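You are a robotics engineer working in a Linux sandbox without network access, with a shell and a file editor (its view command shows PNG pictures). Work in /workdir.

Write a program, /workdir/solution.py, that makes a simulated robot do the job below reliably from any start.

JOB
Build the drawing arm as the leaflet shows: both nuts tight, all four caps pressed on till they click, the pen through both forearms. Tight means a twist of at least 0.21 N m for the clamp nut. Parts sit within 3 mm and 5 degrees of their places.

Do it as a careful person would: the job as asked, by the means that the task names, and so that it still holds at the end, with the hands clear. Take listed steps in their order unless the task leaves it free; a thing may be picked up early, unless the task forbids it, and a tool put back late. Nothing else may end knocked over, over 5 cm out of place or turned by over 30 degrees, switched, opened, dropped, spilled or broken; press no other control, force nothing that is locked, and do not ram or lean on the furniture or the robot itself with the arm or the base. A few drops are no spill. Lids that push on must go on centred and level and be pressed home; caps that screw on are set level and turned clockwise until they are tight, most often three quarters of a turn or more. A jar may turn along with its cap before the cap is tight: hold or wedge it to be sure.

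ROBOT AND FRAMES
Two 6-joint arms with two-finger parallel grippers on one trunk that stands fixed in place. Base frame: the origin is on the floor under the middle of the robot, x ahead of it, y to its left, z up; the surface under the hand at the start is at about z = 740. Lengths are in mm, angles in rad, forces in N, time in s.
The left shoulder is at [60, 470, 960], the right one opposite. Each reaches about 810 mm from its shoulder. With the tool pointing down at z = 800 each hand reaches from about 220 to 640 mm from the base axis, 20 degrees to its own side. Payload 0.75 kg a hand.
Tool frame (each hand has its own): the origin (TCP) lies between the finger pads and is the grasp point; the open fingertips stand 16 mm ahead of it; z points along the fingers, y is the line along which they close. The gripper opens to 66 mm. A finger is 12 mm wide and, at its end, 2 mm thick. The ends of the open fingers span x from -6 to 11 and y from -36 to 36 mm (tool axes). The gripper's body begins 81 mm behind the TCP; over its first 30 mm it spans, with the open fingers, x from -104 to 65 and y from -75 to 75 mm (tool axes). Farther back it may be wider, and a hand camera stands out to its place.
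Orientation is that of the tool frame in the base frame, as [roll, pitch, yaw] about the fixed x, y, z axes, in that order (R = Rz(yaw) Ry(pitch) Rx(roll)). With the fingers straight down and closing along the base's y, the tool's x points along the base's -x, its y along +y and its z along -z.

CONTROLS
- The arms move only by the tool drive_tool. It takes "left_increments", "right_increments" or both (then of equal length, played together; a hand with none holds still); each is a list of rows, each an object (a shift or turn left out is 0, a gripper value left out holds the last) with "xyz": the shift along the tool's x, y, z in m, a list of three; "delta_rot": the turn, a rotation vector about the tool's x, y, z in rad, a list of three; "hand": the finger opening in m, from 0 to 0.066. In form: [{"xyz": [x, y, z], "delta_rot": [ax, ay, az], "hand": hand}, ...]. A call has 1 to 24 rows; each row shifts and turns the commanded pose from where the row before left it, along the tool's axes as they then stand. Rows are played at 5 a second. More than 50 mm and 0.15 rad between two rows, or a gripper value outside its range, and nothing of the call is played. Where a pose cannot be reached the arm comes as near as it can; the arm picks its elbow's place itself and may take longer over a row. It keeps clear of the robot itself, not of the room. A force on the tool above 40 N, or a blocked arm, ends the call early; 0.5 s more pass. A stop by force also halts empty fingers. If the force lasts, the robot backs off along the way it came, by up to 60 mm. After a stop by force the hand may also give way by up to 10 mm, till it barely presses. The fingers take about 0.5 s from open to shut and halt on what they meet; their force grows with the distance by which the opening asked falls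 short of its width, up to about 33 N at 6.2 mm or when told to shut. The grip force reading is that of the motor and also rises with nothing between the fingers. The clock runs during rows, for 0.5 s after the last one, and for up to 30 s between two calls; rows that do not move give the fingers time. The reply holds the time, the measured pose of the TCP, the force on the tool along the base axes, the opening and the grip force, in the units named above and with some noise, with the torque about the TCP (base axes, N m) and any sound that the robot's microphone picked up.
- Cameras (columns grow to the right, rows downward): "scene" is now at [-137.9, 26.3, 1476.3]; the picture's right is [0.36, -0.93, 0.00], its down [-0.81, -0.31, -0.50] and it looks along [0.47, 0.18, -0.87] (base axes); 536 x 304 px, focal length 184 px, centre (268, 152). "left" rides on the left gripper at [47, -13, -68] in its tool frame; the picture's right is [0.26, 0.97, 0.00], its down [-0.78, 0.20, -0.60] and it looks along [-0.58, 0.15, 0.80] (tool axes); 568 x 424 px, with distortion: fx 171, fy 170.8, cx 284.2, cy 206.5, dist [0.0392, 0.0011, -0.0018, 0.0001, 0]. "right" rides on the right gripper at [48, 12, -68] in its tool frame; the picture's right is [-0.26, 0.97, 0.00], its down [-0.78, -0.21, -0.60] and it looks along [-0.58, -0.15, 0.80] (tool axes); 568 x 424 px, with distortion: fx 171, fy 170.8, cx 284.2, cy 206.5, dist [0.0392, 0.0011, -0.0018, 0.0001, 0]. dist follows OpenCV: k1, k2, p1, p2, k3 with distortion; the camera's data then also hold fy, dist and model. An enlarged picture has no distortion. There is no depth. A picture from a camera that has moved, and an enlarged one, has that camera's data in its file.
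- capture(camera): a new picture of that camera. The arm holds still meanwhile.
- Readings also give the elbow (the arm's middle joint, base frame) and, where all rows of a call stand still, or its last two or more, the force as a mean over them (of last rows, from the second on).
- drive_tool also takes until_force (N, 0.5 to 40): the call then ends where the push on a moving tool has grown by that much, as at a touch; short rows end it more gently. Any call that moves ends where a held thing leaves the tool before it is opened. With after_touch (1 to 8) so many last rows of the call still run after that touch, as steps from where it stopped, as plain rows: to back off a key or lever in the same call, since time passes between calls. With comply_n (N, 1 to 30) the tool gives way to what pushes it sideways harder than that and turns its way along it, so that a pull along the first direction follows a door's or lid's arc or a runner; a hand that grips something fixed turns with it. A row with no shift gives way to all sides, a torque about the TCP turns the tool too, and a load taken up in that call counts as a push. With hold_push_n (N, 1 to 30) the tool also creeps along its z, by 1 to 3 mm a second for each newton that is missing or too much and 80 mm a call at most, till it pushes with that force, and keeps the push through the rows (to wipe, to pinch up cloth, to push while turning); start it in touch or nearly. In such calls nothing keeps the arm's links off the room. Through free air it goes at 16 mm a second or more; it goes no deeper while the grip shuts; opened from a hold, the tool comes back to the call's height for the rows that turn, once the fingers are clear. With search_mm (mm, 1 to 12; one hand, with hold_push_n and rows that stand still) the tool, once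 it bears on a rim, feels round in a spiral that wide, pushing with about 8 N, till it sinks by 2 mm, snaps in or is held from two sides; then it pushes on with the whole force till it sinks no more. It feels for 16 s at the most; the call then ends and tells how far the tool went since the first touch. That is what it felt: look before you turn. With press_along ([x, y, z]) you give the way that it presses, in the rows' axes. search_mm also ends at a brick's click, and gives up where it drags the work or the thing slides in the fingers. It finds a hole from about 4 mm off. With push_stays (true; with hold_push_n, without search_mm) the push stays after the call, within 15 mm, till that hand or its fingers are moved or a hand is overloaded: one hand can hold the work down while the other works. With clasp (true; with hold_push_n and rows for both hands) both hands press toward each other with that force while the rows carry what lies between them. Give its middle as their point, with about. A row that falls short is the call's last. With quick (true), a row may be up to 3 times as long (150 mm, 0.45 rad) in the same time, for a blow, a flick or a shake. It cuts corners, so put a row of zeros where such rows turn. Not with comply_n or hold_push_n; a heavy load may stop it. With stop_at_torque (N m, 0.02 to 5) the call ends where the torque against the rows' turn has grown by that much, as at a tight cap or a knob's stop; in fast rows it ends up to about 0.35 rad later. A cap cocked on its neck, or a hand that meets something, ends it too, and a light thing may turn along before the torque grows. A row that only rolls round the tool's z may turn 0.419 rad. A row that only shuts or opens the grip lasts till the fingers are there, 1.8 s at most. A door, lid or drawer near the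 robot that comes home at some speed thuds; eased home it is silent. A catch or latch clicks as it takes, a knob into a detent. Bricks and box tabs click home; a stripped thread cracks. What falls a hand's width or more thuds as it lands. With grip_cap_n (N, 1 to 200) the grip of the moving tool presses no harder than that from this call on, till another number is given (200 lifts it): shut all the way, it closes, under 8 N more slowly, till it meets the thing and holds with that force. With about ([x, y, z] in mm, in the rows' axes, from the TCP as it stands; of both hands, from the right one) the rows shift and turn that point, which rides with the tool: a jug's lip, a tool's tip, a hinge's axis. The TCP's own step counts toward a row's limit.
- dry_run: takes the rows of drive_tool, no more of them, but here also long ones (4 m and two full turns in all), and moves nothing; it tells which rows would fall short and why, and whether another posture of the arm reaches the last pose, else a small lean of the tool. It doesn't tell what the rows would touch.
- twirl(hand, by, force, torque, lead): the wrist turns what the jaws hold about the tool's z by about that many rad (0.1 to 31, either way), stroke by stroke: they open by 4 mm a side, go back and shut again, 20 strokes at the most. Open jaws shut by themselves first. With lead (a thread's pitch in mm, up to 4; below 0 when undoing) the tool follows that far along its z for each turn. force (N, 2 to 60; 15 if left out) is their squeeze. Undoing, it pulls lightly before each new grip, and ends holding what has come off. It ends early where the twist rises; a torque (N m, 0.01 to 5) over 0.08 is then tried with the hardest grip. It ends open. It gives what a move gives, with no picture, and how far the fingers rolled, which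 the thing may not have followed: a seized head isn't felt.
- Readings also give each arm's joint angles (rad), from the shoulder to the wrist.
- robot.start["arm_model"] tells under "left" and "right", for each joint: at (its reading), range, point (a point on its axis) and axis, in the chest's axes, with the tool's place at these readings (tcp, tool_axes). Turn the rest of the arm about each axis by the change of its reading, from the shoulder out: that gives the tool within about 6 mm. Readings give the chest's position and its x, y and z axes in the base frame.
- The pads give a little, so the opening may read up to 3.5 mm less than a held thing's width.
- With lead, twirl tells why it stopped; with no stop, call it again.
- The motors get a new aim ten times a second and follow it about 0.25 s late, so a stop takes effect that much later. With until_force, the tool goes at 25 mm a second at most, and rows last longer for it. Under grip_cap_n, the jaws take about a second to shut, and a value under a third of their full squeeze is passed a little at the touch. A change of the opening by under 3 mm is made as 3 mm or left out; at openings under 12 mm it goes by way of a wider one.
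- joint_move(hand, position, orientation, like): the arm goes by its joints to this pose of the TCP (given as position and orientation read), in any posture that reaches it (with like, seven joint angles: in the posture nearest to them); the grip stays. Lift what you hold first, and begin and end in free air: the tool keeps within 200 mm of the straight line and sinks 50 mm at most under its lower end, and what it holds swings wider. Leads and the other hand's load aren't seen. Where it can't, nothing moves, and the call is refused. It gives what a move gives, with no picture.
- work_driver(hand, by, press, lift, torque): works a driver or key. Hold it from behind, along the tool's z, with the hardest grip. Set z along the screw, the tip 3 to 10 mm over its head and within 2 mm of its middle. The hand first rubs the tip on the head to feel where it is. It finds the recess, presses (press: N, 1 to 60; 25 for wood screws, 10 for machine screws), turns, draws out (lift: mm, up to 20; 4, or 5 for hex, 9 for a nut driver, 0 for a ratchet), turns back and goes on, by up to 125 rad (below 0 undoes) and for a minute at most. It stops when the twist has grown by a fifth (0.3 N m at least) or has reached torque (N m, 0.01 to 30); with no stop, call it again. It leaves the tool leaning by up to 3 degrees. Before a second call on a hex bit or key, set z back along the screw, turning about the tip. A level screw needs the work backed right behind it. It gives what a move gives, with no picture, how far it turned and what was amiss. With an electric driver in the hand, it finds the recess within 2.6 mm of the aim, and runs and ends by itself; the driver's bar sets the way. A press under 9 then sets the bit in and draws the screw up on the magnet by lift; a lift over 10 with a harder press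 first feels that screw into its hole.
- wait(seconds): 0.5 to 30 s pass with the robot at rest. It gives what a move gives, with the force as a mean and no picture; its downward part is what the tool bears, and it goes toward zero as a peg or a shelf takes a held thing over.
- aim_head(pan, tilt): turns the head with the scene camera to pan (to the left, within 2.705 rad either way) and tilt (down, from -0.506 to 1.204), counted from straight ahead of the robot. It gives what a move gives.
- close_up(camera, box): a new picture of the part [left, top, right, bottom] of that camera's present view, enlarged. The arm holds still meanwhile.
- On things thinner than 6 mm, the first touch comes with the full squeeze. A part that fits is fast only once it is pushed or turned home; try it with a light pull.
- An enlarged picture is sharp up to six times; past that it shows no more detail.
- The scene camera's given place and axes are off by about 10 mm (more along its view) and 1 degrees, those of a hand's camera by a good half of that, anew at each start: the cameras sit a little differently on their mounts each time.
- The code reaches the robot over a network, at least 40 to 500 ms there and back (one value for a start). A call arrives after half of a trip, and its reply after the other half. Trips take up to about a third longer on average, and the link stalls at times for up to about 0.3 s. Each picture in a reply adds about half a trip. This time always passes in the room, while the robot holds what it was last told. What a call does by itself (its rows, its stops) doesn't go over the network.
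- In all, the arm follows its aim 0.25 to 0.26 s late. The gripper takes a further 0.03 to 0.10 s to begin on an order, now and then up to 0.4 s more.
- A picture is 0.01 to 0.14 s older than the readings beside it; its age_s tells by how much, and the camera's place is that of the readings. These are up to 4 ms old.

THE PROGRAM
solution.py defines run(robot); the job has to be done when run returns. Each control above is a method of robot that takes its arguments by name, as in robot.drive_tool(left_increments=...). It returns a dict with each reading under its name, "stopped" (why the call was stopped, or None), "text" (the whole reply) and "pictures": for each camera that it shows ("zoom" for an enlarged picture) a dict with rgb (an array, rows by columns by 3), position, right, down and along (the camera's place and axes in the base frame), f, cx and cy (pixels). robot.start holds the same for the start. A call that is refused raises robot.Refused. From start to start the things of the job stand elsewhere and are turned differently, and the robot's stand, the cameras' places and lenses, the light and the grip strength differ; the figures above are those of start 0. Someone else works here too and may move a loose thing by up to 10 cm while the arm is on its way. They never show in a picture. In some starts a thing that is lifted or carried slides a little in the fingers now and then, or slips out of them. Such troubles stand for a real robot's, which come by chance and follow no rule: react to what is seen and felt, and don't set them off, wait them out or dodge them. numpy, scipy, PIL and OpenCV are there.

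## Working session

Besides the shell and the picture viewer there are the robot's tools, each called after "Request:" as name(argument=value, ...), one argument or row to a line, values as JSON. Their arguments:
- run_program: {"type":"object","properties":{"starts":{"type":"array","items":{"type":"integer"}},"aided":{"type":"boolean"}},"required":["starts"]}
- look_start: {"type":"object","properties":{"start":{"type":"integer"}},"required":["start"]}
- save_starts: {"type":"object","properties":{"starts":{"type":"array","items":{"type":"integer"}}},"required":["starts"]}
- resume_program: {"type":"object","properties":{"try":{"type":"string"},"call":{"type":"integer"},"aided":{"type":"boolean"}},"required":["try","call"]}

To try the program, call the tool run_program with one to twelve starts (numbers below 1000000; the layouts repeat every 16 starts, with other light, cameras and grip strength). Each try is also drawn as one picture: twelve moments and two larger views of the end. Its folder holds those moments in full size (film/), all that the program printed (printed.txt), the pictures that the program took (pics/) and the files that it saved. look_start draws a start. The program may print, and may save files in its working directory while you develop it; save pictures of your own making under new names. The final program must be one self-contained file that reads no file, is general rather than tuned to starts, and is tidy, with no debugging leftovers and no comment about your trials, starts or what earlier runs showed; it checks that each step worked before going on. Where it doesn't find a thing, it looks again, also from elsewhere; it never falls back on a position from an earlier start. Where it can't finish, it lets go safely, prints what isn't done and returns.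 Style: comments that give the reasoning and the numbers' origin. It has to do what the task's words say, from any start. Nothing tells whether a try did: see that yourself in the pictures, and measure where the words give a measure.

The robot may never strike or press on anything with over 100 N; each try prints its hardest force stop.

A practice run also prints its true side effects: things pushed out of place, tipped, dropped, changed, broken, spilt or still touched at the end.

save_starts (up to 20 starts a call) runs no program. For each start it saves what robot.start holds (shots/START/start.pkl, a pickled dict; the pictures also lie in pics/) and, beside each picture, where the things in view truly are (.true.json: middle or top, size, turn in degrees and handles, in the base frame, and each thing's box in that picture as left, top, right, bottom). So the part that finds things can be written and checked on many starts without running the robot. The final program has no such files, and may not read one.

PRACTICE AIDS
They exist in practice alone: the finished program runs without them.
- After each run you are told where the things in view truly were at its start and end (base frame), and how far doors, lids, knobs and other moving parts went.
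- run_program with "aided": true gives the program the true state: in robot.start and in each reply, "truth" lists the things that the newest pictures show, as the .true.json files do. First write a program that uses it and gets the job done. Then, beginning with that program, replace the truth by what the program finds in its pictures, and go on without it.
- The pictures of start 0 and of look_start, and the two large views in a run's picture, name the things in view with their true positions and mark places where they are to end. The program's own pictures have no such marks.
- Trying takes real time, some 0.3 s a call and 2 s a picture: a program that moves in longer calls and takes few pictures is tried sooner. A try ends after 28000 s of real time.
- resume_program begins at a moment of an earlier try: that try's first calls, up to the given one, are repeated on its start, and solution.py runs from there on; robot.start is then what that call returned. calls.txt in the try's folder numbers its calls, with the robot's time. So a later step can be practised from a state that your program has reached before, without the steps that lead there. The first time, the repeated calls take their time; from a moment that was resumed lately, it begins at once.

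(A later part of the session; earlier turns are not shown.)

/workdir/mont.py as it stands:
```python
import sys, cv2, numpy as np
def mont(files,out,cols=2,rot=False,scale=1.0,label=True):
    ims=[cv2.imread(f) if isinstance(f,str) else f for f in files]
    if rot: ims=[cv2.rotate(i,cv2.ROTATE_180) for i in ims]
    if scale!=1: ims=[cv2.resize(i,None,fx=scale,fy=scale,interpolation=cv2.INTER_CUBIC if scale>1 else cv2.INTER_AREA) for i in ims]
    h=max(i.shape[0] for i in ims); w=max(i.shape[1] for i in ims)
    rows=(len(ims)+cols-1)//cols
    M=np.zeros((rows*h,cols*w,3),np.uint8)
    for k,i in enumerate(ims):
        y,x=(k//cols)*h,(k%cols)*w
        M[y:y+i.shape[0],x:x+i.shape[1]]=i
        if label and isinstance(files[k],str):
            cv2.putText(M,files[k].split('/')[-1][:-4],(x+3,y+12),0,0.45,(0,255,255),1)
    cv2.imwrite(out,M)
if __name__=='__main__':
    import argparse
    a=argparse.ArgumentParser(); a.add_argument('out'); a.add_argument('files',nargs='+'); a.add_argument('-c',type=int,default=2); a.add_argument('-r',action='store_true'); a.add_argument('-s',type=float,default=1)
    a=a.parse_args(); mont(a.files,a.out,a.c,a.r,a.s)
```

View /tmp/m.png

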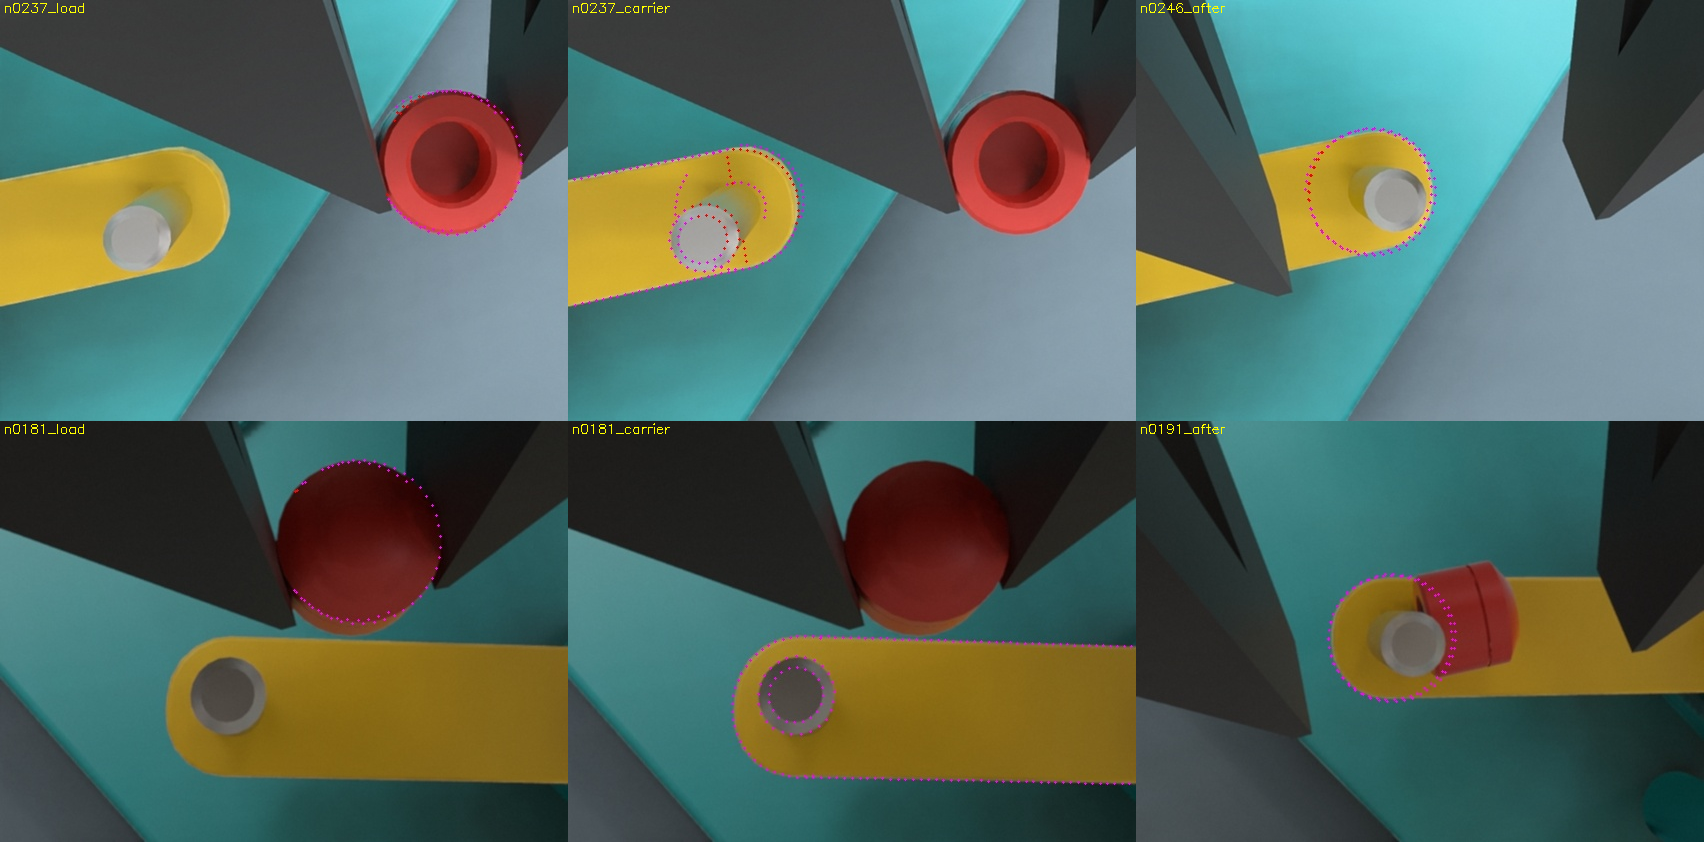

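```bash
cd /workdir && cat src/b_vision.py
```

```text
# ----------------------------------------------------------------------------------------------
# Pictures, and fitting shapes to the edges in them.
# ----------------------------------------------------------------------------------------------

class View:
    """One enlarged (so undistorted) picture with its camera's pose."""

    def __init__(self, picture, gain=1.0):
        self.rgb, self.gain = picture['rgb'], gain
        self.f, self.centre = picture['f'], np.array([picture['cx'], picture['cy']])
        self.size = np.array(self.rgb.shape[1::-1])
        self.pose = camera_pose(picture)
        self.smooth = cv2.GaussianBlur(self.rgb.astype(np.float32), (0, 0), 0.8)
        self.blockers = []  # (shape, pose, margin) of what rides with the camera
        self.responses = {}

    def pixels(self, points):
        """Pixel places of points given in the camera's frame."""
        return self.centre + self.f * points[..., :2] / np.maximum(points[..., 2:], 1.0)

    def project(self, points):
        return self.pixels(at(inv(self.pose), points))

    def rays(self, pixel):
        pixel = np.asarray(pixel, float)
        return np.concatenate([(pixel - self.centre) / self.f, np.ones_like(pixel[..., :1])], -1) @ self.pose[:3, :3].T

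    def shows(self, pixel, shape, pose):
        """Which pixels look at a shape."""
        eye = self.pose[:3, 3]
        return shape.hides(at(inv(pose), eye + 3000 * self.rays(pixel)), at(inv(pose), eye), 0)

    def on_level(self, pixel, height):
        """Where the rays through these pixels meet a level plane."""
        way = self.rays(pixel)
        return self.pose[:3, 3] + way * (height - self.pose[2, 3]) / way[..., 2:]

    def inside(self, pixel, margin=3):
        return ((pixel > margin) & (pixel < self.size - 1 - margin)).all(-1)

    def sample(self, pixel, image=None):
        pixel = pixel.astype(np.float32)
        return cv2.remap(self.smooth if image is None else image, pixel[..., 0], pixel[..., 1],
                         cv2.INTER_LINEAR, borderMode=cv2.BORDER_REPLICATE)

    def hsv(self):
        return cv2.cvtColor((self.smooth * self.gain / 255).astype(np.float32), cv2.COLOR_RGB2HSV)

    def painted(self, *paints):
        """Which pixels show one of these paints."""
        if paints not in self.responses:
            hue, saturation, value = np.moveaxis(self.hsv, 2, 0)
            self.responses[paints] = np.any([((hue - h0) % 360 <= h1 - h0) & (saturation >= s0) & (saturation <= s1)
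                                             & (value >= v0) & (value <= v1)
                                             for h0, h1, s0, s1, v0, v1 in paints], 0).astype(np.uint8)
        return self.responses[paints]


def camera_pose(picture):
    axes = np.array([picture['right'], picture['down'], picture['along']]).T
    return frame(picture['position'], Rotation.from_matrix(axes).as_matrix())


def edge_samples(view, shape, pose, blockers=()):
    """Visible edge samples: points in the shape's frame, pixels, outward pixel normals, outline flags."""
    to_camera = inv(view.pose) @ pose
    point, tangent, outline = shape.seen_edges(inv(to_camera)[:3, 3])
    seen = at(to_camera, point)
    pixel = view.pixels(seen)
    along = view.pixels(at(to_camera, point + 0.1 * tangent)) - pixel
    # An edge that points nearly at the camera is too short in the picture to be measured.
    keep = view.inside(pixel) & (seen[:, 2] > 10) & (np.linalg.norm(along, axis=1) > 0.025 * view.f / seen[:, 2])
    for other, other_pose, margin in [*view.blockers, *blockers]:
        index = np.flatnonzero(keep)
        keep[index] = ~other.hides(at(inv(other_pose) @ pose, point[index]),
                                   at(inv(other_pose), view.pose[:3, 3]), margin)
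    normal = unit(along[:, ::-1] * [-1, 1])
    return point[keep], pixel[keep], normal[keep], outline[keep]


def edge_candidates(view, pixel, normal, reach):
    """The four clearest colour steps along each normal: their offsets (px) and strengths (0 to 1)."""
    offsets = np.arange(-reach - 2, reach + 3, 1.0)
    line = pixel[:, None] + offsets[:, None] * normal[:, None]
    side = normal[:, None, ::-1] * [1, -1]
    colour = sum(view.sample(line + k * side) for k in (-1.5, 0, 1.5)) / 3
    step = np.linalg.norm(colour[:, 2:] - colour[:, :-2], axis=2)
    # Steps in a dark place are smaller, so they are measured against the brightness there.
    contrast = step / (colour[:, 1:-1].mean(2) + 40)
    a, b, c = step[:, :-2], step[:, 1:-1], step[:, 2:]
    peak = (b > a) & (b >= c)
    strength = np.where(peak, contrast[:, 1:-1], 0)
    place = offsets[2:-2] + 0.5 * (a - c) / np.minimum(a - 2 * b + c, -1e-6)
    best = np.argsort(-strength, axis=1)[:, :4]
    strength = np.take_along_axis(strength, best, 1)
    return np.take_along_axis(place, best, 1), np.clip((strength - 0.03) / 0.15, 0, 1)


def fit(sights, pose, spread, reaches=(8, 4, 3), prior=None):
    """Refines the pose of a rigid group so that its edges lie on the pictures' edges.

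    sights: (view, shape, the shape's pose in the group, blockers) for each shape and picture.
    spread: the doubt of the prior pose along and about the group's axes (mm, rad).
    Returns the pose, the share of the edge samples that found an edge within about a pixel, and
    the information (inverse covariance) of the pose in the group's axes.
    """
    prior = pose if prior is None else prior
    stiffness = np.diag(1 / np.square(np.maximum(spread, 1e-5)))
    share, hessian = 0.0, stiffness
    for reach in reaches:
        matches = []
        for view, shape, offset, blockers in sights:
            point, pixel, normal, _ = edge_samples(view, shape, pose @ offset, blockers)
            if len(point):
                matches.append((view, at(offset, point), pixel, normal) + edge_candidates(view, pixel, normal, reach))
        if not matches:
            return pose, 0.0, stiffness
        for width in np.geomspace(max(reach / 2, 1.0), max(reach / 5, 0.6), 5):
            hessian, gradient = stiffness.copy(), stiffness @ twist(inv(pose) @ prior)
            hits = []
            for view, point, pixel, normal, place, strength in matches:
                to_camera = inv(view.pose) @ pose
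                seen = at(to_camera, point)
                miss = place - ((view.pixels(seen) - pixel) * normal).sum(1, keepdims=True)
                weight = strength * np.exp(-0.5 * (miss / width) ** 2)
                hits.append(((strength > 0.05) & (np.abs(miss) < 1.3)).any(1))
                weight /= weight.sum(1, keepdims=True) + 0.15
                slope = np.c_[normal, -(normal * seen[:, :2]).sum(1) / seen[:, 2]] * view.f / seen[:, 2:]
                slope = slope @ to_camera[:3, :3]
                jacobian = np.c_[slope, np.cross(point, slope)]
                # Neighbouring samples share their errors, so each counts as if good to 2 px only.
                hessian += jacobian.T @ (jacobian * weight.sum(1, keepdims=True)) / (2 * max(width, 1)) ** 2
                gradient += jacobian.T @ (weight * miss).sum(1) / (2 * max(width, 1)) ** 2
            pose = pose @ untwist(np.linalg.solve(hessian, gradient))
            share = float(np.concatenate(hits).mean())
    return pose, share, hessian


def edge_maps(view, step):
    """For eight directions, how clear an edge of that direction lies at or next to each pixel (0 to 1)."""
    if step not in view.responses:
        small = cv2.resize(view.smooth, None, fx=1 / step, fy=1 / step, interpolation=cv2.INTER_AREA)
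        across, down = (cv2.Sobel(small, -1, *order) / 4 for order in ((1, 0), (0, 1)))
        maps = []
        for angle in np.arange(8) * np.pi / 8:
            c, s = math.cos(angle), math.sin(angle)
            response = np.linalg.norm(c * across + s * down, axis=2) - np.linalg.norm(c * down - s * across, axis=2)
            response = cv2.dilate(np.clip(response / (small.mean(2) + 40) / 0.2, 0, 1), np.ones((3, 3)))
            maps.append(np.pad(cv2.GaussianBlur(response, (0, 0), 1.2), 64))
        view.responses[step] = maps
    return view.responses[step]


def slide(view, shape, pose, reach, blockers=(), level=True):
    """Shifts a shape across the picture, by up to reach mm, to where it lies best on edges: (score, pose).

    It keeps its height, or with level false its distance from the camera.
    """
    _, pixel, normal, _ = edge_samples(view, shape, pose, blockers)
    if len(pixel) < 10:
        return 0.0, pose
    depth = at(inv(view.pose) @ pose, shape.corners.mean(0))[2]
    step = 1 if np.ptp(pixel, axis=0).max() < 60 else 2
    n = int(np.clip(reach * view.f / depth / step, 1, 60))
    maps, every = edge_maps(view, step), len(pixel) // 300 + 1
    sector = np.round(np.arctan2(normal[:, 1], normal[:, 0]) * 8 / np.pi).astype(int) % 8
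    corner = np.round((pixel + 0.5) / step - 0.5).astype(int) + 64 - n
    score = np.mean([maps[k][v:v + 2 * n + 1, u:u + 2 * n + 1] for k, (u, v) in zip(sector[::every], corner[::every])], 0)
    v, u = np.unravel_index(score.argmax(), score.shape)
    move = view.pose[:3, :2] @ [u - n, v - n] * step * depth / view.f
    sight = unit(at(pose, shape.corners.mean(0)) + move - view.pose[:3, 3])
    if level and sight[2] < -0.2:
        move -= sight * move[2] / sight[2]
    return float(score.max()), frame(move) @ pose


def stitch(pictures):
    """One picture from enlarged ones that a camera took without moving."""
    f = min(picture['f'] for picture in pictures)
    spans = np.array([(np.array([[0, 0], p['rgb'].shape[1::-1]]) - [p['cx'], p['cy']]) * f / p['f'] for p in pictures])
    centre, size = -spans[:, 0].min(0), (spans[:, 1].max(0) - spans[:, 0].min(0)).astype(int)
    rgb = np.zeros((size[1], size[0], 3), np.uint8)
    for p in pictures:
        scale = f / p['f']
        warp = np.c_[scale * np.eye(2), centre - scale * np.array([p['cx'], p['cy']])]
        cv2.warpAffine(p['rgb'], warp, tuple(size), rgb, borderMode=cv2.BORDER_TRANSPARENT)
    return {**pictures[0], 'rgb': rgb, 'f': f, 'cx': centre[0], 'cy': centre[1]}
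```

```bash
cd /workdir && cat src/f_world.py; cat dev.py
```

```text
# ----------------------------------------------------------------------------------------------
# The world: where everything is believed to be, and how parts are found in pictures.
# ----------------------------------------------------------------------------------------------

class Part:
    def __init__(self, kind, pose):
        self.kind, self.shape, self.pose = kind, kind.shape, pose
        self.seated = False

    @property
    def middle(self):
        return at(self.pose, self.kind.middle)


class World:
    def __init__(self, base):
        self.base = self.mat = self.leaflet = base
        self.parts = []
        self.stands = {}  # for each kind that is kept on a stand, its pose there
        self.failed = []  # poses of a hand at which something went wrong
        self.refuted = []  # (kind, place) where a closer look found no such part

    def loose(self):
        return [part for part in self.parts if not part.seated]

    def akin(self, part):
        """The other parts that have a part's paint."""
        return [other for other in self.parts if other is not part and other.kind.paints[0] == part.kind.paints[0]]

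    def riders(self):
        """The parts on the base, as things that hide it."""
        return [(part.shape, part.pose, 1.0) for part in self.parts if part.seated]

    def move_base(self, pose):
        for part in self.parts:
            if part.seated:
                part.pose = pose @ inv(self.base) @ part.pose
        self.base = pose

    def level(self, points, margin=0.0):
        """The height of the table, the mat, the base's plate or the slate on it under each point."""
        x, y, _ = at(inv(self.mat), points).T
        (x0, y0, _), (x1, y1, _) = MAT_SHAPE.corners.min(0) - margin, MAT_SHAPE.corners.max(0) + margin
        heights = np.where((x > x0) & (x < x1) & (y > y0) & (y < y1), MAT, TABLE)
        decks = [(self.base, (117.5, 100), 10)] + [(part.pose, (55, 28), 16) for part in self.parts if part.seated and part.kind is SLATE]
        for pose, half, height in decks:
            heights = np.where((np.abs(at(inv(pose), points)[..., :2]) < np.array(half) + margin).all(-1), MAT + height, heights)
        return heights

    def in_bounds(self, point):
        """Whether a point is on the table, and before or beside the leaflet, whose drawings have the parts' colours."""
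        x, y, _ = at(inv(self.mat), point)
        return -265 < x < (195 if abs(at(inv(self.leaflet), point)[1]) < 230 else 260) and -640 < y < 560

    def oddness(self, kind, pose):
        """What to take off the likeness of an unusual pose: not upright, sunk in the mat or the part's stand, or in the air."""
        corners = at(pose, kind.shape.corners)
        odd = 0.04 * (tilt_of(pose) > 0.5) + 0.08 * ((np.minimum(self.level(corners, -4), MAT) - corners[:, 2]).max() > 6)
        if kind in self.stands:
            stand = self.stands[kind]
            if tilt_of(pose) < 0.1 and abs(pose[2, 3] - stand[2, 3]) < 3.5:
                odd += 0.08 * (norm(at(pose, kind.middle) - at(stand, kind.middle)) > (6 if kind is PEN else kind.radius / 2))
            else:
                odd += 0.08 * kind.stand[1].holds(at(inv(stand) @ pose, kind.shape.edges[:, :3]), -0.5)
        return odd

    def solids(self, *without):
        return ([(BASE, self.base)] + [(kind.stand[1], pose) for kind, pose in self.stands.items()]
                + [(part.shape, part.pose) for part in self.parts if part not in without])

    def blockers(self, point, *without):
        """What may hide things near a point."""
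        return [(shape, pose, -0.3) for shape, pose in self.solids(*without)
                if np.linalg.norm(at(pose, shape.corners)[:, :2] - point[:2], axis=1).min() < 120]


def mat_gain(view, base):
    """What brings this camera's colours to the standard ones, from the mat on both sides of the base."""
    pixel = view.project(at(base, [(x, k * y, 0) for x in range(-150, 151, 15) for y in (112, 125) for k in (1, -1)]))
    pixel = pixel[view.inside(pixel)]
    return MAT_COLOUR / view.sample(pixel[None])[0]


def find_leaflet(view, mat):
    """How far along the mat's far edge the leaflet stands: in the middle of the drawings of the base on it."""
    places = np.arange(-400, 400, 2.0)
    points = at(mat, [[(218 + 0.3 * z, y, z) for y in places] for z in range(20, 190, 2)])
    places = places[view.sample(view.project(points), view.painted(PRINTED_TEAL)).sum(0) > 3]
    return mat @ shift(y=(places.min() + places.max()) / 2 if len(places) else 0)


def likeness(view, kind, pose, blockers):
    """How well a pose explains a picture, up to 1: edges where they should be, and the paint inside them only."""
    _, pixel, normal, outline = edge_samples(view, kind.shape, pose, blockers)
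    scale = view.f / max(at(inv(view.pose) @ pose, kind.middle)[2], 20)
    aside = max(2.0, scale) * normal
    for shape, shape_pose, _ in [(kind.shape, pose, 0), *view.blockers]:
        outline &= ~view.shows(pixel + aside, shape, shape_pose)
    if outline.sum() < 10:
        return 0.0
    place, strength = edge_candidates(view, pixel, normal, 4)
    edges = np.average(((strength > 0.05) & (np.abs(place) < max(1.0, 0.3 * scale))).any(1), weights=1 + outline)
    mask = view.painted(*kind.paints).astype(np.float32)
    inner, outer = (view.sample((pixel + k * aside)[None, outline], mask).mean() for k in (-1, 1))
    score = 0.6 * edges + 0.25 * inner + 0.15 * (1 - outer)
    for paint, points in kind.marks:
        points, eye = np.array(points, float), view.pose[:3, 3]
        shown = ~kind.shape.hides(points, at(inv(pose), eye), -6) & view.inside(view.project(at(pose, points)))
        for other, other_pose, margin in [*view.blockers, *blockers]:
            shown &= ~other.hides(at(inv(other_pose) @ pose, points), at(inv(other_pose), eye), margin)
        if shown.any():
            share = view.sample(view.project(at(pose, points[None, shown])), view.painted(paint).astype(np.float32)).mean()
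            score -= max(0.2 - share, 0)
    return float(score)


def refine(views, kind, pose, blockers, lift=1.0, lean=0.01, reaches=(8, 4, 3)):
    """Fits a part that rests; lift (mm) and lean (rad) are the doubts of its height and its tilt."""
    pivot = frame(at(pose, kind.middle))
    offset = inv(pivot) @ pose
    pivot, _, _ = fit([(view, kind.shape, offset, blockers) for view in views], pivot, (8, 8, lift, lean, lean, 0.2), reaches)
    return pivot @ offset


Patch = collections.namedtuple('Patch', 'pixel point sample')  # its middle, the point of the part there, some of its pixels


def patches(view, world, kind):
    """The patches of a kind's paint that could be one of its parts by their size."""
    found = []
    for paint, points in kind.marks or [(kind.paints[0], [kind.middle])]:
        point, masks = np.mean(points, 0), [view.painted(paint)]
        middle = view.on_level(view.size / 2, MAT)
        depth = np.clip(at(inv(view.pose), middle)[2], 100, 900)
        scale, highest = view.f / depth, view.f / max(depth - 80, 60)  # px a mm on the mat, and on top of what is built
        if paint in (WHITE, GREY):
            # The table is nearly white too: keep what is brighter than its surroundings.
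            value = view.hsv[..., 2]
            masks.append(masks[0] & (value > 1.08 * cv2.blur(value, (int(2.6 * kind.radius * scale),) * 2)))
        least = 15 if len(kind.marks) > 1 else 3 * kind.radius  # mm2
        for mask in masks:
            mask = cv2.morphologyEx(mask, cv2.MORPH_OPEN, np.ones((max(3, int(1.5 * scale) | 1),) * 2))
            _, labels, stats, pixels = cv2.connectedComponentsWithStats(mask)
            for label, ((_, _, width, height, area), pixel) in list(enumerate(zip(stats, pixels)))[1:]:
                if (area > least * scale ** 2 and max(width, height) < 3 * kind.radius * highest
                        and world.in_bounds(view.on_level(pixel, MAT + max(point[2], 5)))
                        and all(norm(pixel - other.pixel) > 4 * scale for other in found)):
                    found.append(Patch(pixel, point, np.argwhere(labels == label)[::area // 150 + 1, ::-1]))
    return found


def guesses(view, world, kind, pixel, point):
    """Every way that a part may lie with that point behind a pixel. At first the long parts are on their stands."""
    poses, shelved = [], kind.stand and not world.parts
    for rest in kind.rests[:1] if shelved else kind.rests:
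        upright = abs(rest[2, 2]) > 0.99
        height = at(kind.lying(rest, 0, 0, 0, 0), point)[2]
        levels = {float(world.level(view.on_level(pixel, level + height))) for level in (TABLE, MAT, MAT + 10)}
        if kind.stand and rest is UPRIGHT:
            on_stand = MAT + kind.stand[0] + kind.shape.corners[:, 2].min()
            levels = {on_stand} if shelved else levels | {on_stand}
        for level, yaw in itertools.product(levels, np.arange(0, 2 * np.pi / (kind.fold if upright else 1), np.pi / 12)):
            pose = kind.lying(rest, 0, 0, level, yaw)
            poses.append(frame(view.on_level(pixel, level + height) - at(pose, point)) @ pose)
    # A part that lies over the mat's edge leans down toward the table.
    spot, compass = view.on_level(pixel, MAT + 10), np.array([X, Y, -X, -Y]) @ world.mat[:3, :3].T
    slope = np.minimum(world.level(spot + kind.radius * compass), MAT) @ compass
    if norm(slope) > 1 and not shelved:
        lean = turn(0.28 * cross(unit(slope), Z))
        poses += [frame(at(pose, point)) @ lean @ frame(-at(pose, point)) @ pose for pose in poses]
    return poses


def propped(view, terrain, kind, pixel, point):
    """How a part may lie on or against other things with that point behind a pixel: tilted until it is lowest."""
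    body = kind.shape.edges[::len(kind.shape.edges) // 70, :3] - point
    spots = view.on_level(pixel, np.arange(TABLE, MAT + 110, 1.5)[:, None])

    def dropped(axes, near):
        """Where along the line of sight it meets the ground, nearest to a given place: (its middle's height, place, axes)."""
        points = (spots[:, None] + body @ axes.T).reshape(-1, 3)
        free = (points[:, 2] > terrain.under(points, 0) - 0.8).reshape(len(spots), -1).all(1)
        stops = np.r_[np.flatnonzero(free[1:] & ~free[:-1]) + 1, len(spots) - 1 if not free[-1] else free.argmax()]
        place = stops[np.abs(stops - near).argmin()]
        return spots[place, 2] + axes[2] @ (kind.middle - point), place, axes

    poses = []
    for rest in kind.rests:
        for yaw in np.arange(0, 2 * np.pi / (kind.fold if abs(rest[2, 2]) > 0.99 else 1), np.pi / 12):
            for found in {found[1]: found for found in (dropped((turn(Z * yaw) @ rest)[:3, :3], near) for near in (0, len(spots)))}.values():
                poses.append(frame(spots[found[1]] - found[2] @ point, found[2]))
                for step in (0.4, 0.2, 0.1, 0.05):
                    tilts = [step * np.array([x, y, 0]) for x in (0, -1, 1) for y in (0, -1, 1)]
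                    found = min((dropped(turn(tilt)[:3, :3] @ found[2], found[1]) for tilt in tilts), key=score_of)
                poses.append(frame(spots[found[1]] - found[2] @ point, found[2]))
    return poses


def explained(view, world, patch, part, without):
    """The share of a patch in which a part would show, and nothing else stands before it."""
    eye, rays = view.pose[:3, 3], view.rays(patch.sample)
    shown = part.shape.hides(at(inv(part.pose), eye + 3000 * rays), at(inv(part.pose), eye), 1.0)
    near = eye + rays * at(inv(view.pose) @ part.pose, part.shape.corners)[:, 2].min()
    for shape, pose, _ in world.blockers(part.middle, part, *without):
        shown &= ~shape.hides(at(inv(pose), near), at(inv(pose), eye), -1.5)
    return shown.mean()


def identify(view, world, kind, patch, without=()):
    """The likeliest pose of a part that shows as a patch: (likeness, pose)."""
    def judged(score, pose):
        return score - 0.6 * max(0.85 - explained(view, world, patch, Part(kind, pose), without), 0), pose

    found = [judged(*recognise(view, world, kind, guesses(view, world, kind, *patch[:2]), without))]
    if found[0][0] < 0.85 and world.parts:  # it may have fallen onto something
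        poses = propped(view, Terrain(world, *without), kind, *patch[:2])
        blockers = world.blockers(at(poses[0], kind.middle), *without)
        slid = sorted((judged(*slide(view, kind.shape, pose, 5 + 0.3 * kind.radius, blockers)) for pose in poses), key=score_of)
        for _, pose in slid[-10:]:
            pose = loosely(view, kind, pose, blockers)
            found.append(judged(likeness(view, kind, pose, blockers) - world.oddness(kind, pose) - 0.04, pose))
    return max(found, key=score_of)


def loosely(view, kind, pose, blockers):
    """Fits a part that may lean by any angle."""
    for _ in range(2):
        pose = refine([view], kind, slide(view, kind.shape, pose, 0.2 * kind.radius, blockers)[1], blockers, 3, 0.2, (16, 12, 8, 4, 3))
    return pose


def claimed(view, world, patch, parts):
    """Whether a patch shows one of these parts."""
    return any(explained(view, world, patch, part, ()) > 0.7 for part in parts)


def recognise(view, world, kind, poses, without=()):
    """The best of some guesses at a part's pose, fitted to a picture: (likeness, pose)."""
    blockers = world.blockers(at(poses[0], kind.middle), *without)
    slid = [slide(view, kind.shape, pose, 5 + 0.3 * kind.radius, blockers) for pose in poses]
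    found, tried = [], []
    for _, pose in sorted(slid, key=score_of, reverse=True):
        # The best two guesses for each way of lying and each height are worth a fit.
        if sum(norm(pose[2] / [1, 1, 1, 40] - other) < 0.1 for other in tried) < 2:
            tried.append(pose[2] / [1, 1, 1, 40])
            pose = refine([view], kind, pose, blockers)
            found.append((likeness(view, kind, pose, blockers) - world.oddness(kind, pose), pose))
    score, pose = max(found, key=score_of)
    if 0.3 < score < 0.8 or score > 0.5 and np.ptp(world.level(at(pose, kind.shape.corners), 4)) > 0:  # over an edge, perhaps
        pose = loosely(view, kind, pose, blockers)
        found.append((likeness(view, kind, pose, blockers) - world.oddness(kind, pose) - 0.04, pose))
    return max(found, key=score_of)


def find_parts(view, world):
    """The loose parts in a picture of the whole mat, as many of each kind as are still to be built in."""
    seated, parts = [part for part in world.parts if part.seated], []

    def rank(found):
        return found[0] - 0.2 * sum(kind is found[1].kind and norm(place - found[1].middle) < 10 for kind, place in world.refuted)

    # Most parts have stayed where they were, and what was known of those is kept.
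    known = []
    for part in world.loose():
        score, pose = recognise(view, world, part.kind, [part.pose], [part])
        if norm(at(pose, part.kind.middle) - part.middle) < 5:
            known.append((score + 0.08, part))
    sure = [found[1] for found in known if rank(found) > 0.85]
    # The kinds with a plain paint of their own come first, so that their patches need not be tried for the others.
    for kind in (UPPER_ARM, FOOTED, PLAIN, ELBOW_CAP, SHAFT_CAP, PEN, NUT, SLATE, BAR, SERVO, RING):
        wanted = kind.count - sum(part.kind is kind for part in seated)
        found = [(score, part) for score, part in known if part.kind is kind]
        if sum(part.kind is kind for part in sure) < wanted:
            unsure = [part for part in world.loose() if part not in sure]
            fits = [identify(view, world, kind, patch, unsure)
                    for patch in patches(view, world, kind) if not claimed(view, world, patch, seated + parts + sure)]
            found += [(score, Part(kind, pose)) for score, pose in fits]
        for score, part in sorted(found, key=rank, reverse=True):
            least = 0.7 if kind in (NUT, SHAFT_CAP) else 0.55  # the servos' band and the pen share their paints
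            twin = any(view.shows(view.project([part.middle]), other.shape, other.pose)[0] or norm(other.middle - part.middle) < 8
                       for other in parts if other.kind is kind or part not in sure)
            if wanted and rank((score, part)) > least and not twin:
                part.score = score
                parts.append(part)
                wanted -= 1
    return parts
import pickle, sys, glob
for f in sorted(glob.glob('/workdir/src/*.py')): exec(compile(open(f).read(),f,'exec'))
from mont import mont
def draw(view,items,scale=1,rot=True):
    im=cv2.resize(view.rgb[...,::-1].copy(),None,fx=scale,fy=scale,interpolation=cv2.INTER_CUBIC)
    for it in items:
        sh,pose=it[:2]; bl=it[2] if len(it)>2 else ()
        _,px,n,o=edge_samples(view,sh,pose,bl)
        for p,oo in zip(px,o):
            q=tuple(int(round(v)) for v in (p+.5)*scale-.5)
            cv2.circle(im,q,0 if scale<2 else 1,(255,0,255) if oo else (0,0,255),-1)
    return cv2.rotate(im,cv2.ROTATE_180) if rot else im
def refine_dims(make,dims,views,poses,free,reaches=(6,4,3,2),spread=(30,30,30,.1,.1,.1),blockers=None):
    """alternate pose fit and dimension fit (numeric)"""
    dims=dict(dims)
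    for reach in reaches:
        sh=make(**dims)
        poses=[fit([(v,sh,np.eye(4),())],p,spread,(reach,reach))[0] for v,p in zip(views,poses)]
        H=np.zeros((len(free)+6*len(views),)*2); g=np.zeros(len(H))
        for k,(v,p) in enumerate(zip(views,poses)):
            pt,px,n,o=edge_samples(v,sh,p)
            pl,st=edge_candidates(v,px,n,reach)
            w=st*np.exp(-.5*(pl/max(reach/3,.7))**2); w/=w.sum(1,keepdims=True)+.15
            J=np.zeros((len(pt),len(H)))
            for j,name in enumerate(free):
                d=dict(dims); d[name]+=0.02
                pt2,px2,_,_=edge_samples(v,make(**d),p)
                from scipy.spatial import cKDTree
                dist,idx=cKDTree(pt2).query(pt)
                J[:,j]=np.where(dist<0.1,((px2[idx]-px)*n).sum(1)/0.02,0)
            for j in range(6):
                e=np.zeros(6); e[j]=1e-3 if j<3 else 1e-5
                J[:,len(free)+6*k+j]=((v.project(at(p@untwist(e),pt))-px)*n).sum(1)/e[j]
            H+=J.T@(J*w.sum(1,keepdims=True)); g+=J.T@(w*pl).sum(1)
        H+=np.diag([1.]*len(free)+list(1/np.square(spread))*len(views))
        x=np.linalg.solve(H,g)
        for j,name in enumerate(free): dims[name]+=x[j]
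        poses=[p@untwist(x[len(free)+6*k:][:6]) for k,p in enumerate(poses)]
    sd=np.sqrt(np.diag(np.linalg.inv(H)))
    print(' '.join(f'{n}={dims[n]:.2f}({sd[j]*.5:.2f})' for j,n in enumerate(free)))
    return dims,poses
def coarse(v,sh,p,reach=60):
    best=None
    for sc in (0.94,0.97,1,1.03,1.06):
        c=at(p,sh.corners.mean(0)); q=frame((c-v.pose[:3,3])*(sc-1))@p
        _,px,n,o=edge_samples(v,sh,q)
        d,s=slide(v,(px,n),reach)
        z=at(inv(v.pose),at(q,sh.corners.mean(0)))[2]
        q=frame(v.pose[:3,:3]@np.r_[d*z/v.f,0])@q
        q,share=fit([(v,sh,np.eye(4),())],q,(20,20,20,.04,.04,.04))
        if best is None or share>best[0]: best=(share,q)
    return best[1]
def defaults(make):
    import inspect
    return {k:v.default for k,v in inspect.signature(make).parameters.items()}
BOARD={**{k:(465,50) for k in(0,6,9,11)},1:(465,0),2:(465,0),3:(515,-100),4:(515,-50),5:(465,-50),14:(465,-50),7:(515,0),10:(515,0),8:(465,-100),12:(415,-100),13:(565,-150),15:(565,-50)}
import json, os
def note(*a): pass
def say(*a,**k): print(*a)
def load_ck(path):
    g=dict(globals()); src=open('/workdir/t/dbg.py').read().replace("open('log.txt','w')","open('/tmp/log.txt','w')"); exec(src,g); return g['restore'](None,path)
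def pic(run,n,cam='zoom'):
    j=json.load(open(f'/workdir/runs/{run}/pics/{n:03d}_{cam}.json')); j['rgb']=cv2.imread(f'/workdir/runs/{run}/pics/{n:03d}_{cam}.png')[...,::-1].copy(); return j
def hand_view(arm,p):
    view=View(p,arm.gain); view.angles=arm.chain.inverse(view.pose@inv(arm.given_mount)); view.tool=arm.pose_at(view.angles); view.pose=view.tool@arm.mount; return view
np.set_printoptions(suppress=True,linewidth=200,precision=2)
def tw(p): return twist(p)*[1,1,1,57.3,57.3,57.3]
def pic_at(run,call):
    calls=[int(l.split()[0]) for l in open(f'/workdir/runs/{run}/calls.txt') if 'close_up' in l or 'capture' in l]
    files=sorted((f for f in os.listdir(f'/workdir/runs/{run}/pics') if f.endswith('.png') and not f.startswith('000')),key=lambda f:int(f.split('_')[0]))
    n,cam=files[calls.index(call)][:-4].split('_'); return pic(run,int(n),cam)
def ck_before(run,call):
    ns=[int(f.split('ck_')[1][:-4]) for f in glob.glob(f'/workdir/runs/{run}/ck_*.pkl')]
    return load_ck(f'/workdir/runs/{run}/ck_{max(n for n in ns if n<=call)}.pkl')
def view_at(run,call,b=None):
    b=b or ck_before(run,call); p=pic_at(run,call)
    R=pickle.load(open(f'/workdir/runs/{run}/rec.pkl','rb')); side=[r for r in R if r[0]<call][-1][1]
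    arm=b.arms[side=='right']; return b,arm,hand_view(arm,p)
def survey_at(run,call,b):
    L=[l for l in open(f'/workdir/runs/{run}/calls.txt')]
    calls=[int(l.split()[0]) for l in L if 'close_up' in l or 'capture' in l]
    files=sorted((f for f in os.listdir(f'/workdir/runs/{run}/pics') if f.endswith('.json') and not f.startswith('000')),key=lambda f:int(f.split('_')[0]))
    sc=[c for c,f in zip(calls,files) if json.load(open(f'/workdir/runs/{run}/pics/'+f))['position'][2]>1350]
    first=min(c for c in sc if c>=call); cs=[first]
    while cs[-1]+1 in sc: cs.append(cs[-1]+1)
    v=View(stitch([pic_at(run,c) for c in cs])); v.pose,v.gain=b.eye,b.gain; return v
```

```bash
cd /workdir && grep -E "inspect elbow cap|load elbow cap" runs/02[4-9]_*/log.txt | awk '{print $1,$2,$5,$6,$7,$8,$9,$10,$11,$12}' | sed 's/runs.//; s/.log.txt//' | head -90
```

```text
026_start17:790 inspect 1.00 [-1.6 0.5 -0.2 -0.0 -0.0 -9.1] 
026_start17:801 load 1.00 [1.1 0.4 -2.7 0.0 0.0 0.2] 1.00
026_start17:826 load 0.99 [5.3 -0.5 -3.8 -0.0 -0.0 -0.3] 0.99
026_start17:866 inspect 0.95 [-2.1 -0.1 0.1 0.3 -0.1 -0.8] 
026_start17:878 load 0.90 [1.2 0.1 -0.7 0.0 4.2 0.2] 0.90
026_start17:899 load 0.78 [2.4 -0.1 -5.7 -0.0 3.1 -0.1] 0.69
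026_start19:767 inspect 0.80 [10.3 3.0 -0.3 0.2 0.0 -179.2] 
026_start19:778 load 0.92 [0.1 0.2 -0.3 -0.0 2.3 0.1] 0.86
026_start19:785 inspect 0.94 [1.6 1.7 0.6 -0.1 -0.0 0.3] 
026_start19:797 load 0.94 [-2.6 0.4 -2.5 -0.0 -0.0 0.2] 0.94
026_start19:818 load 0.88 [1.5 -0.0 -0.9 -0.0 9.2 -0.1] 0.85
026_start19:838 load 0.96 [0.7 -0.1 -0.8 -0.0 0.0 -0.1] 0.96
026_start19:862 load 0.92 [0.7 0.0 -0.3 0.0 0.0 0.0] 0.92
026_start21:773 inspect 0.90 [0.8 -0.2 0.1 0.0 0.0 -2.6] 
026_start21:786 load 0.89 [0.4 0.3 -1.3 -0.0 0.0 0.1] 0.89
026_start21:807 load 0.93 [0.9 -0.1 -0.7 -0.0 0.0 -0.0] 0.93
026_start21:829 load 0.93 [0.6 -0.0 -0.2 0.0 0.0 0.1] 0.93
026_start21:848 load 0.87 [3.3 0.2 -1.2 0.0 -0.0 0.2] 0.87
026_start23:757 inspect 0.93 [-0.5 3.3 0.7 -0.0 -0.1 -7.1] 
026_start23:768 load 0.90 [-0.2 0.1 -0.4 -0.0 0.0 0.0] 0.90
026_start23:812 inspect 0.97 [-0.8 2.1 0.6 0.2 -0.0 -4.7] 
026_start23:826 load 0.98 [0.3 -0.1 0.4 0.0 -0.1 -0.0] 0.98
026_start23:846 load 0.94 [0.2 0.0 -0.8 0.1 0.0 0.0] 0.94
026_start23:866 load 0.94 [-0.1 -0.1 0.2 0.1 2.6 -0.0] 0.93
026_start23:886 load 0.92 [0.0 0.1 -3.6 -0.0 -21.3 0.0] 0.44
026_start24:787 inspect 0.87 [-0.2 2.2 13.4 179.9 0.1 0.2] 
026_start24:799 load 0.86 [-1.5 0.1 0.1 -0.0 0.0 0.0] 0.86
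026_start24:807 inspect 0.92 [-11.5 3.8 0.3 1.5 -0.0 -179.5] 
026_start24:816 load 0.93 [0.3 0.1 -2.3 0.0 -0.0 -1.1] 0.93
026_start24:825 inspect 0.88 [1.0 1.4 0.9 -0.0 0.1 129.5] 
026_start24:834 load 0.95 [-0.3 0.1 -0.2 0.0 0.0 0.2] 0.95
026_start24:854 load 0.88 [1.1 -0.0 -0.7 0.0 -0.0 0.2] 0.88
026_start24:873 load 0.91 [0.1 0.0 -0.1 0.0 0.0 0.2] 0.91
026_start24:892 load 0.91 [0.2 0.0 -0.1 0.0 0.0 0.2] 0.91
026_start25:820 inspect 0.86 [-2.6 2.1 -0.1 -0.1 0.0 3.0] 
026_start25:837 inspect 0.88 [-3.0 1.7 -0.1 -0.1 0.1 -15.4] 
026_start25:848 load 0.98 [-0.4 0.1 -0.5 -0.0 0.0 -0.0] 0.98
026_start25:870 load 0.78 [3.8 -0.1 -5.9 0.0 -9.7 0.1] 0.76
026_start26:753 inspect 0.87 [-0.9 1.8 1.0 0.0 0.0 1.6] 
026_start26:763 load 0.89 [0.0 0.3 -1.0 -0.0 0.0 0.0] 0.89
026_start26:783 load 0.91 [1.6 -0.1 -0.3 0.0 6.9 0.1] 0.88
026_start26:807 load 0.93 [0.3 0.0 -0.8 0.0 -0.0 0.2] 0.93
026_start26:870 inspect 0.87 [-1.2 0.9 0.2 -0.0 0.0 2.4] 
026_start26:882 load 0.90 [0.9 0.4 -1.0 -0.0 0.0 0.1] 0.90
026_start26:902 load 0.94 [2.4 -0.1 -1.8 0.0 0.0 0.1] 0.94
026_start26:922 load 0.94 [0.4 0.0 -0.3 0.0 0.0 0.1] 0.94
026_start26:941 load 0.93 [0.3 0.0 -0.2 0.0 0.0 0.1] 0.93
026_start44:794 inspect 0.92 [-0.8 0.8 0.6 0.1 -0.0 3.1] 
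026_start44:805 load 0.95 [0.2 0.2 -0.5 0.0 0.0 0.1] 0.95
026_start44:847 inspect 0.96 [-0.7 0.4 0.5 -0.1 -0.1 3.9] 
026_start44:857 load 0.99 [0.8 0.2 0.6 -0.0 -0.0 -0.0] 0.99
029_start33:226 inspect 0.99 [-0.8 3.0 0.0 0.0 -0.1 1.4] 
029_start33:237 load 0.98 [0.6 0.2 -2.0 0.0 0.0 0.2] 0.98
029_start33:259 inspect 0.85 [7.7 5.4 0.8 -0.6 -0.4 -179.7] 
029_start33:265 inspect 0.83 [-0.1 -1.3 3.5 -2.7 7.3 0.9] 
029_start33:270 inspect 0.94 [0.3 1.4 -3.8 2.4 -6.8 -0.4] 
029_start34:170 inspect 0.93 [-0.4 2.2 0.5 0.1 0.1 3.2] 
029_start34:181 load 0.91 [-0.8 0.1 -0.5 0.0 -12.9 0.0] 0.84
029_start34:216 inspect 0.98 [-1.5 1.8 0.7 -0.0 -0.0 4.2] 
029_start34:226 load 0.97 [0.5 0.1 -0.4 0.0 -0.1 -0.2] 0.97
029_start34:261 inspect 0.91 [-0.1 0.1 0.1 -0.0 -0.0 -1.0] 
029_start37:203 inspect 0.93 [0.6 -0.4 0.5 -0.1 -0.1 2.6] 
029_start37:213 load 0.95 [0.2 0.2 0.0 0.0 0.0 0.1] 0.95
029_start44:151 inspect 0.90 [-0.0 1.4 0.5 0.1 0.1 9.5] 
029_start44:162 load 0.96 [-0.4 0.2 0.0 0.0 -0.1 0.2] 0.96
```

```bash
cd /workdir && cat > /tmp/m1.py <<'E'
import glob,re,cv2,numpy as np,os
ims=[]
for log in sorted(glob.glob('/workdir/runs/02[69]_*/log.txt')):
    d=os.path.dirname(log)
    for l in open(log):
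        if 'inspect elbow cap' in l:
            n=int(l.split()[0]); im=cv2.imread(f'{d}/n{n:04d}_inspect.jpg')
            h,w=im.shape[:2]; im=cv2.resize(im,(284,212))
            cv2.putText(im,d[-11:].replace('start','')+f':{n} '+l.split()[4],(2,12),0,.45,(0,255,255),1); ims.append(im)
while len(ims)%6: ims.append(ims[0]*0)
cv2.imwrite('/tmp/m.png',np.vstack([np.hstack(ims[i:i+6]) for i in range(0,len(ims),6)]))
E
python3 /tmp/m1.py
```

```text
(no output)
```

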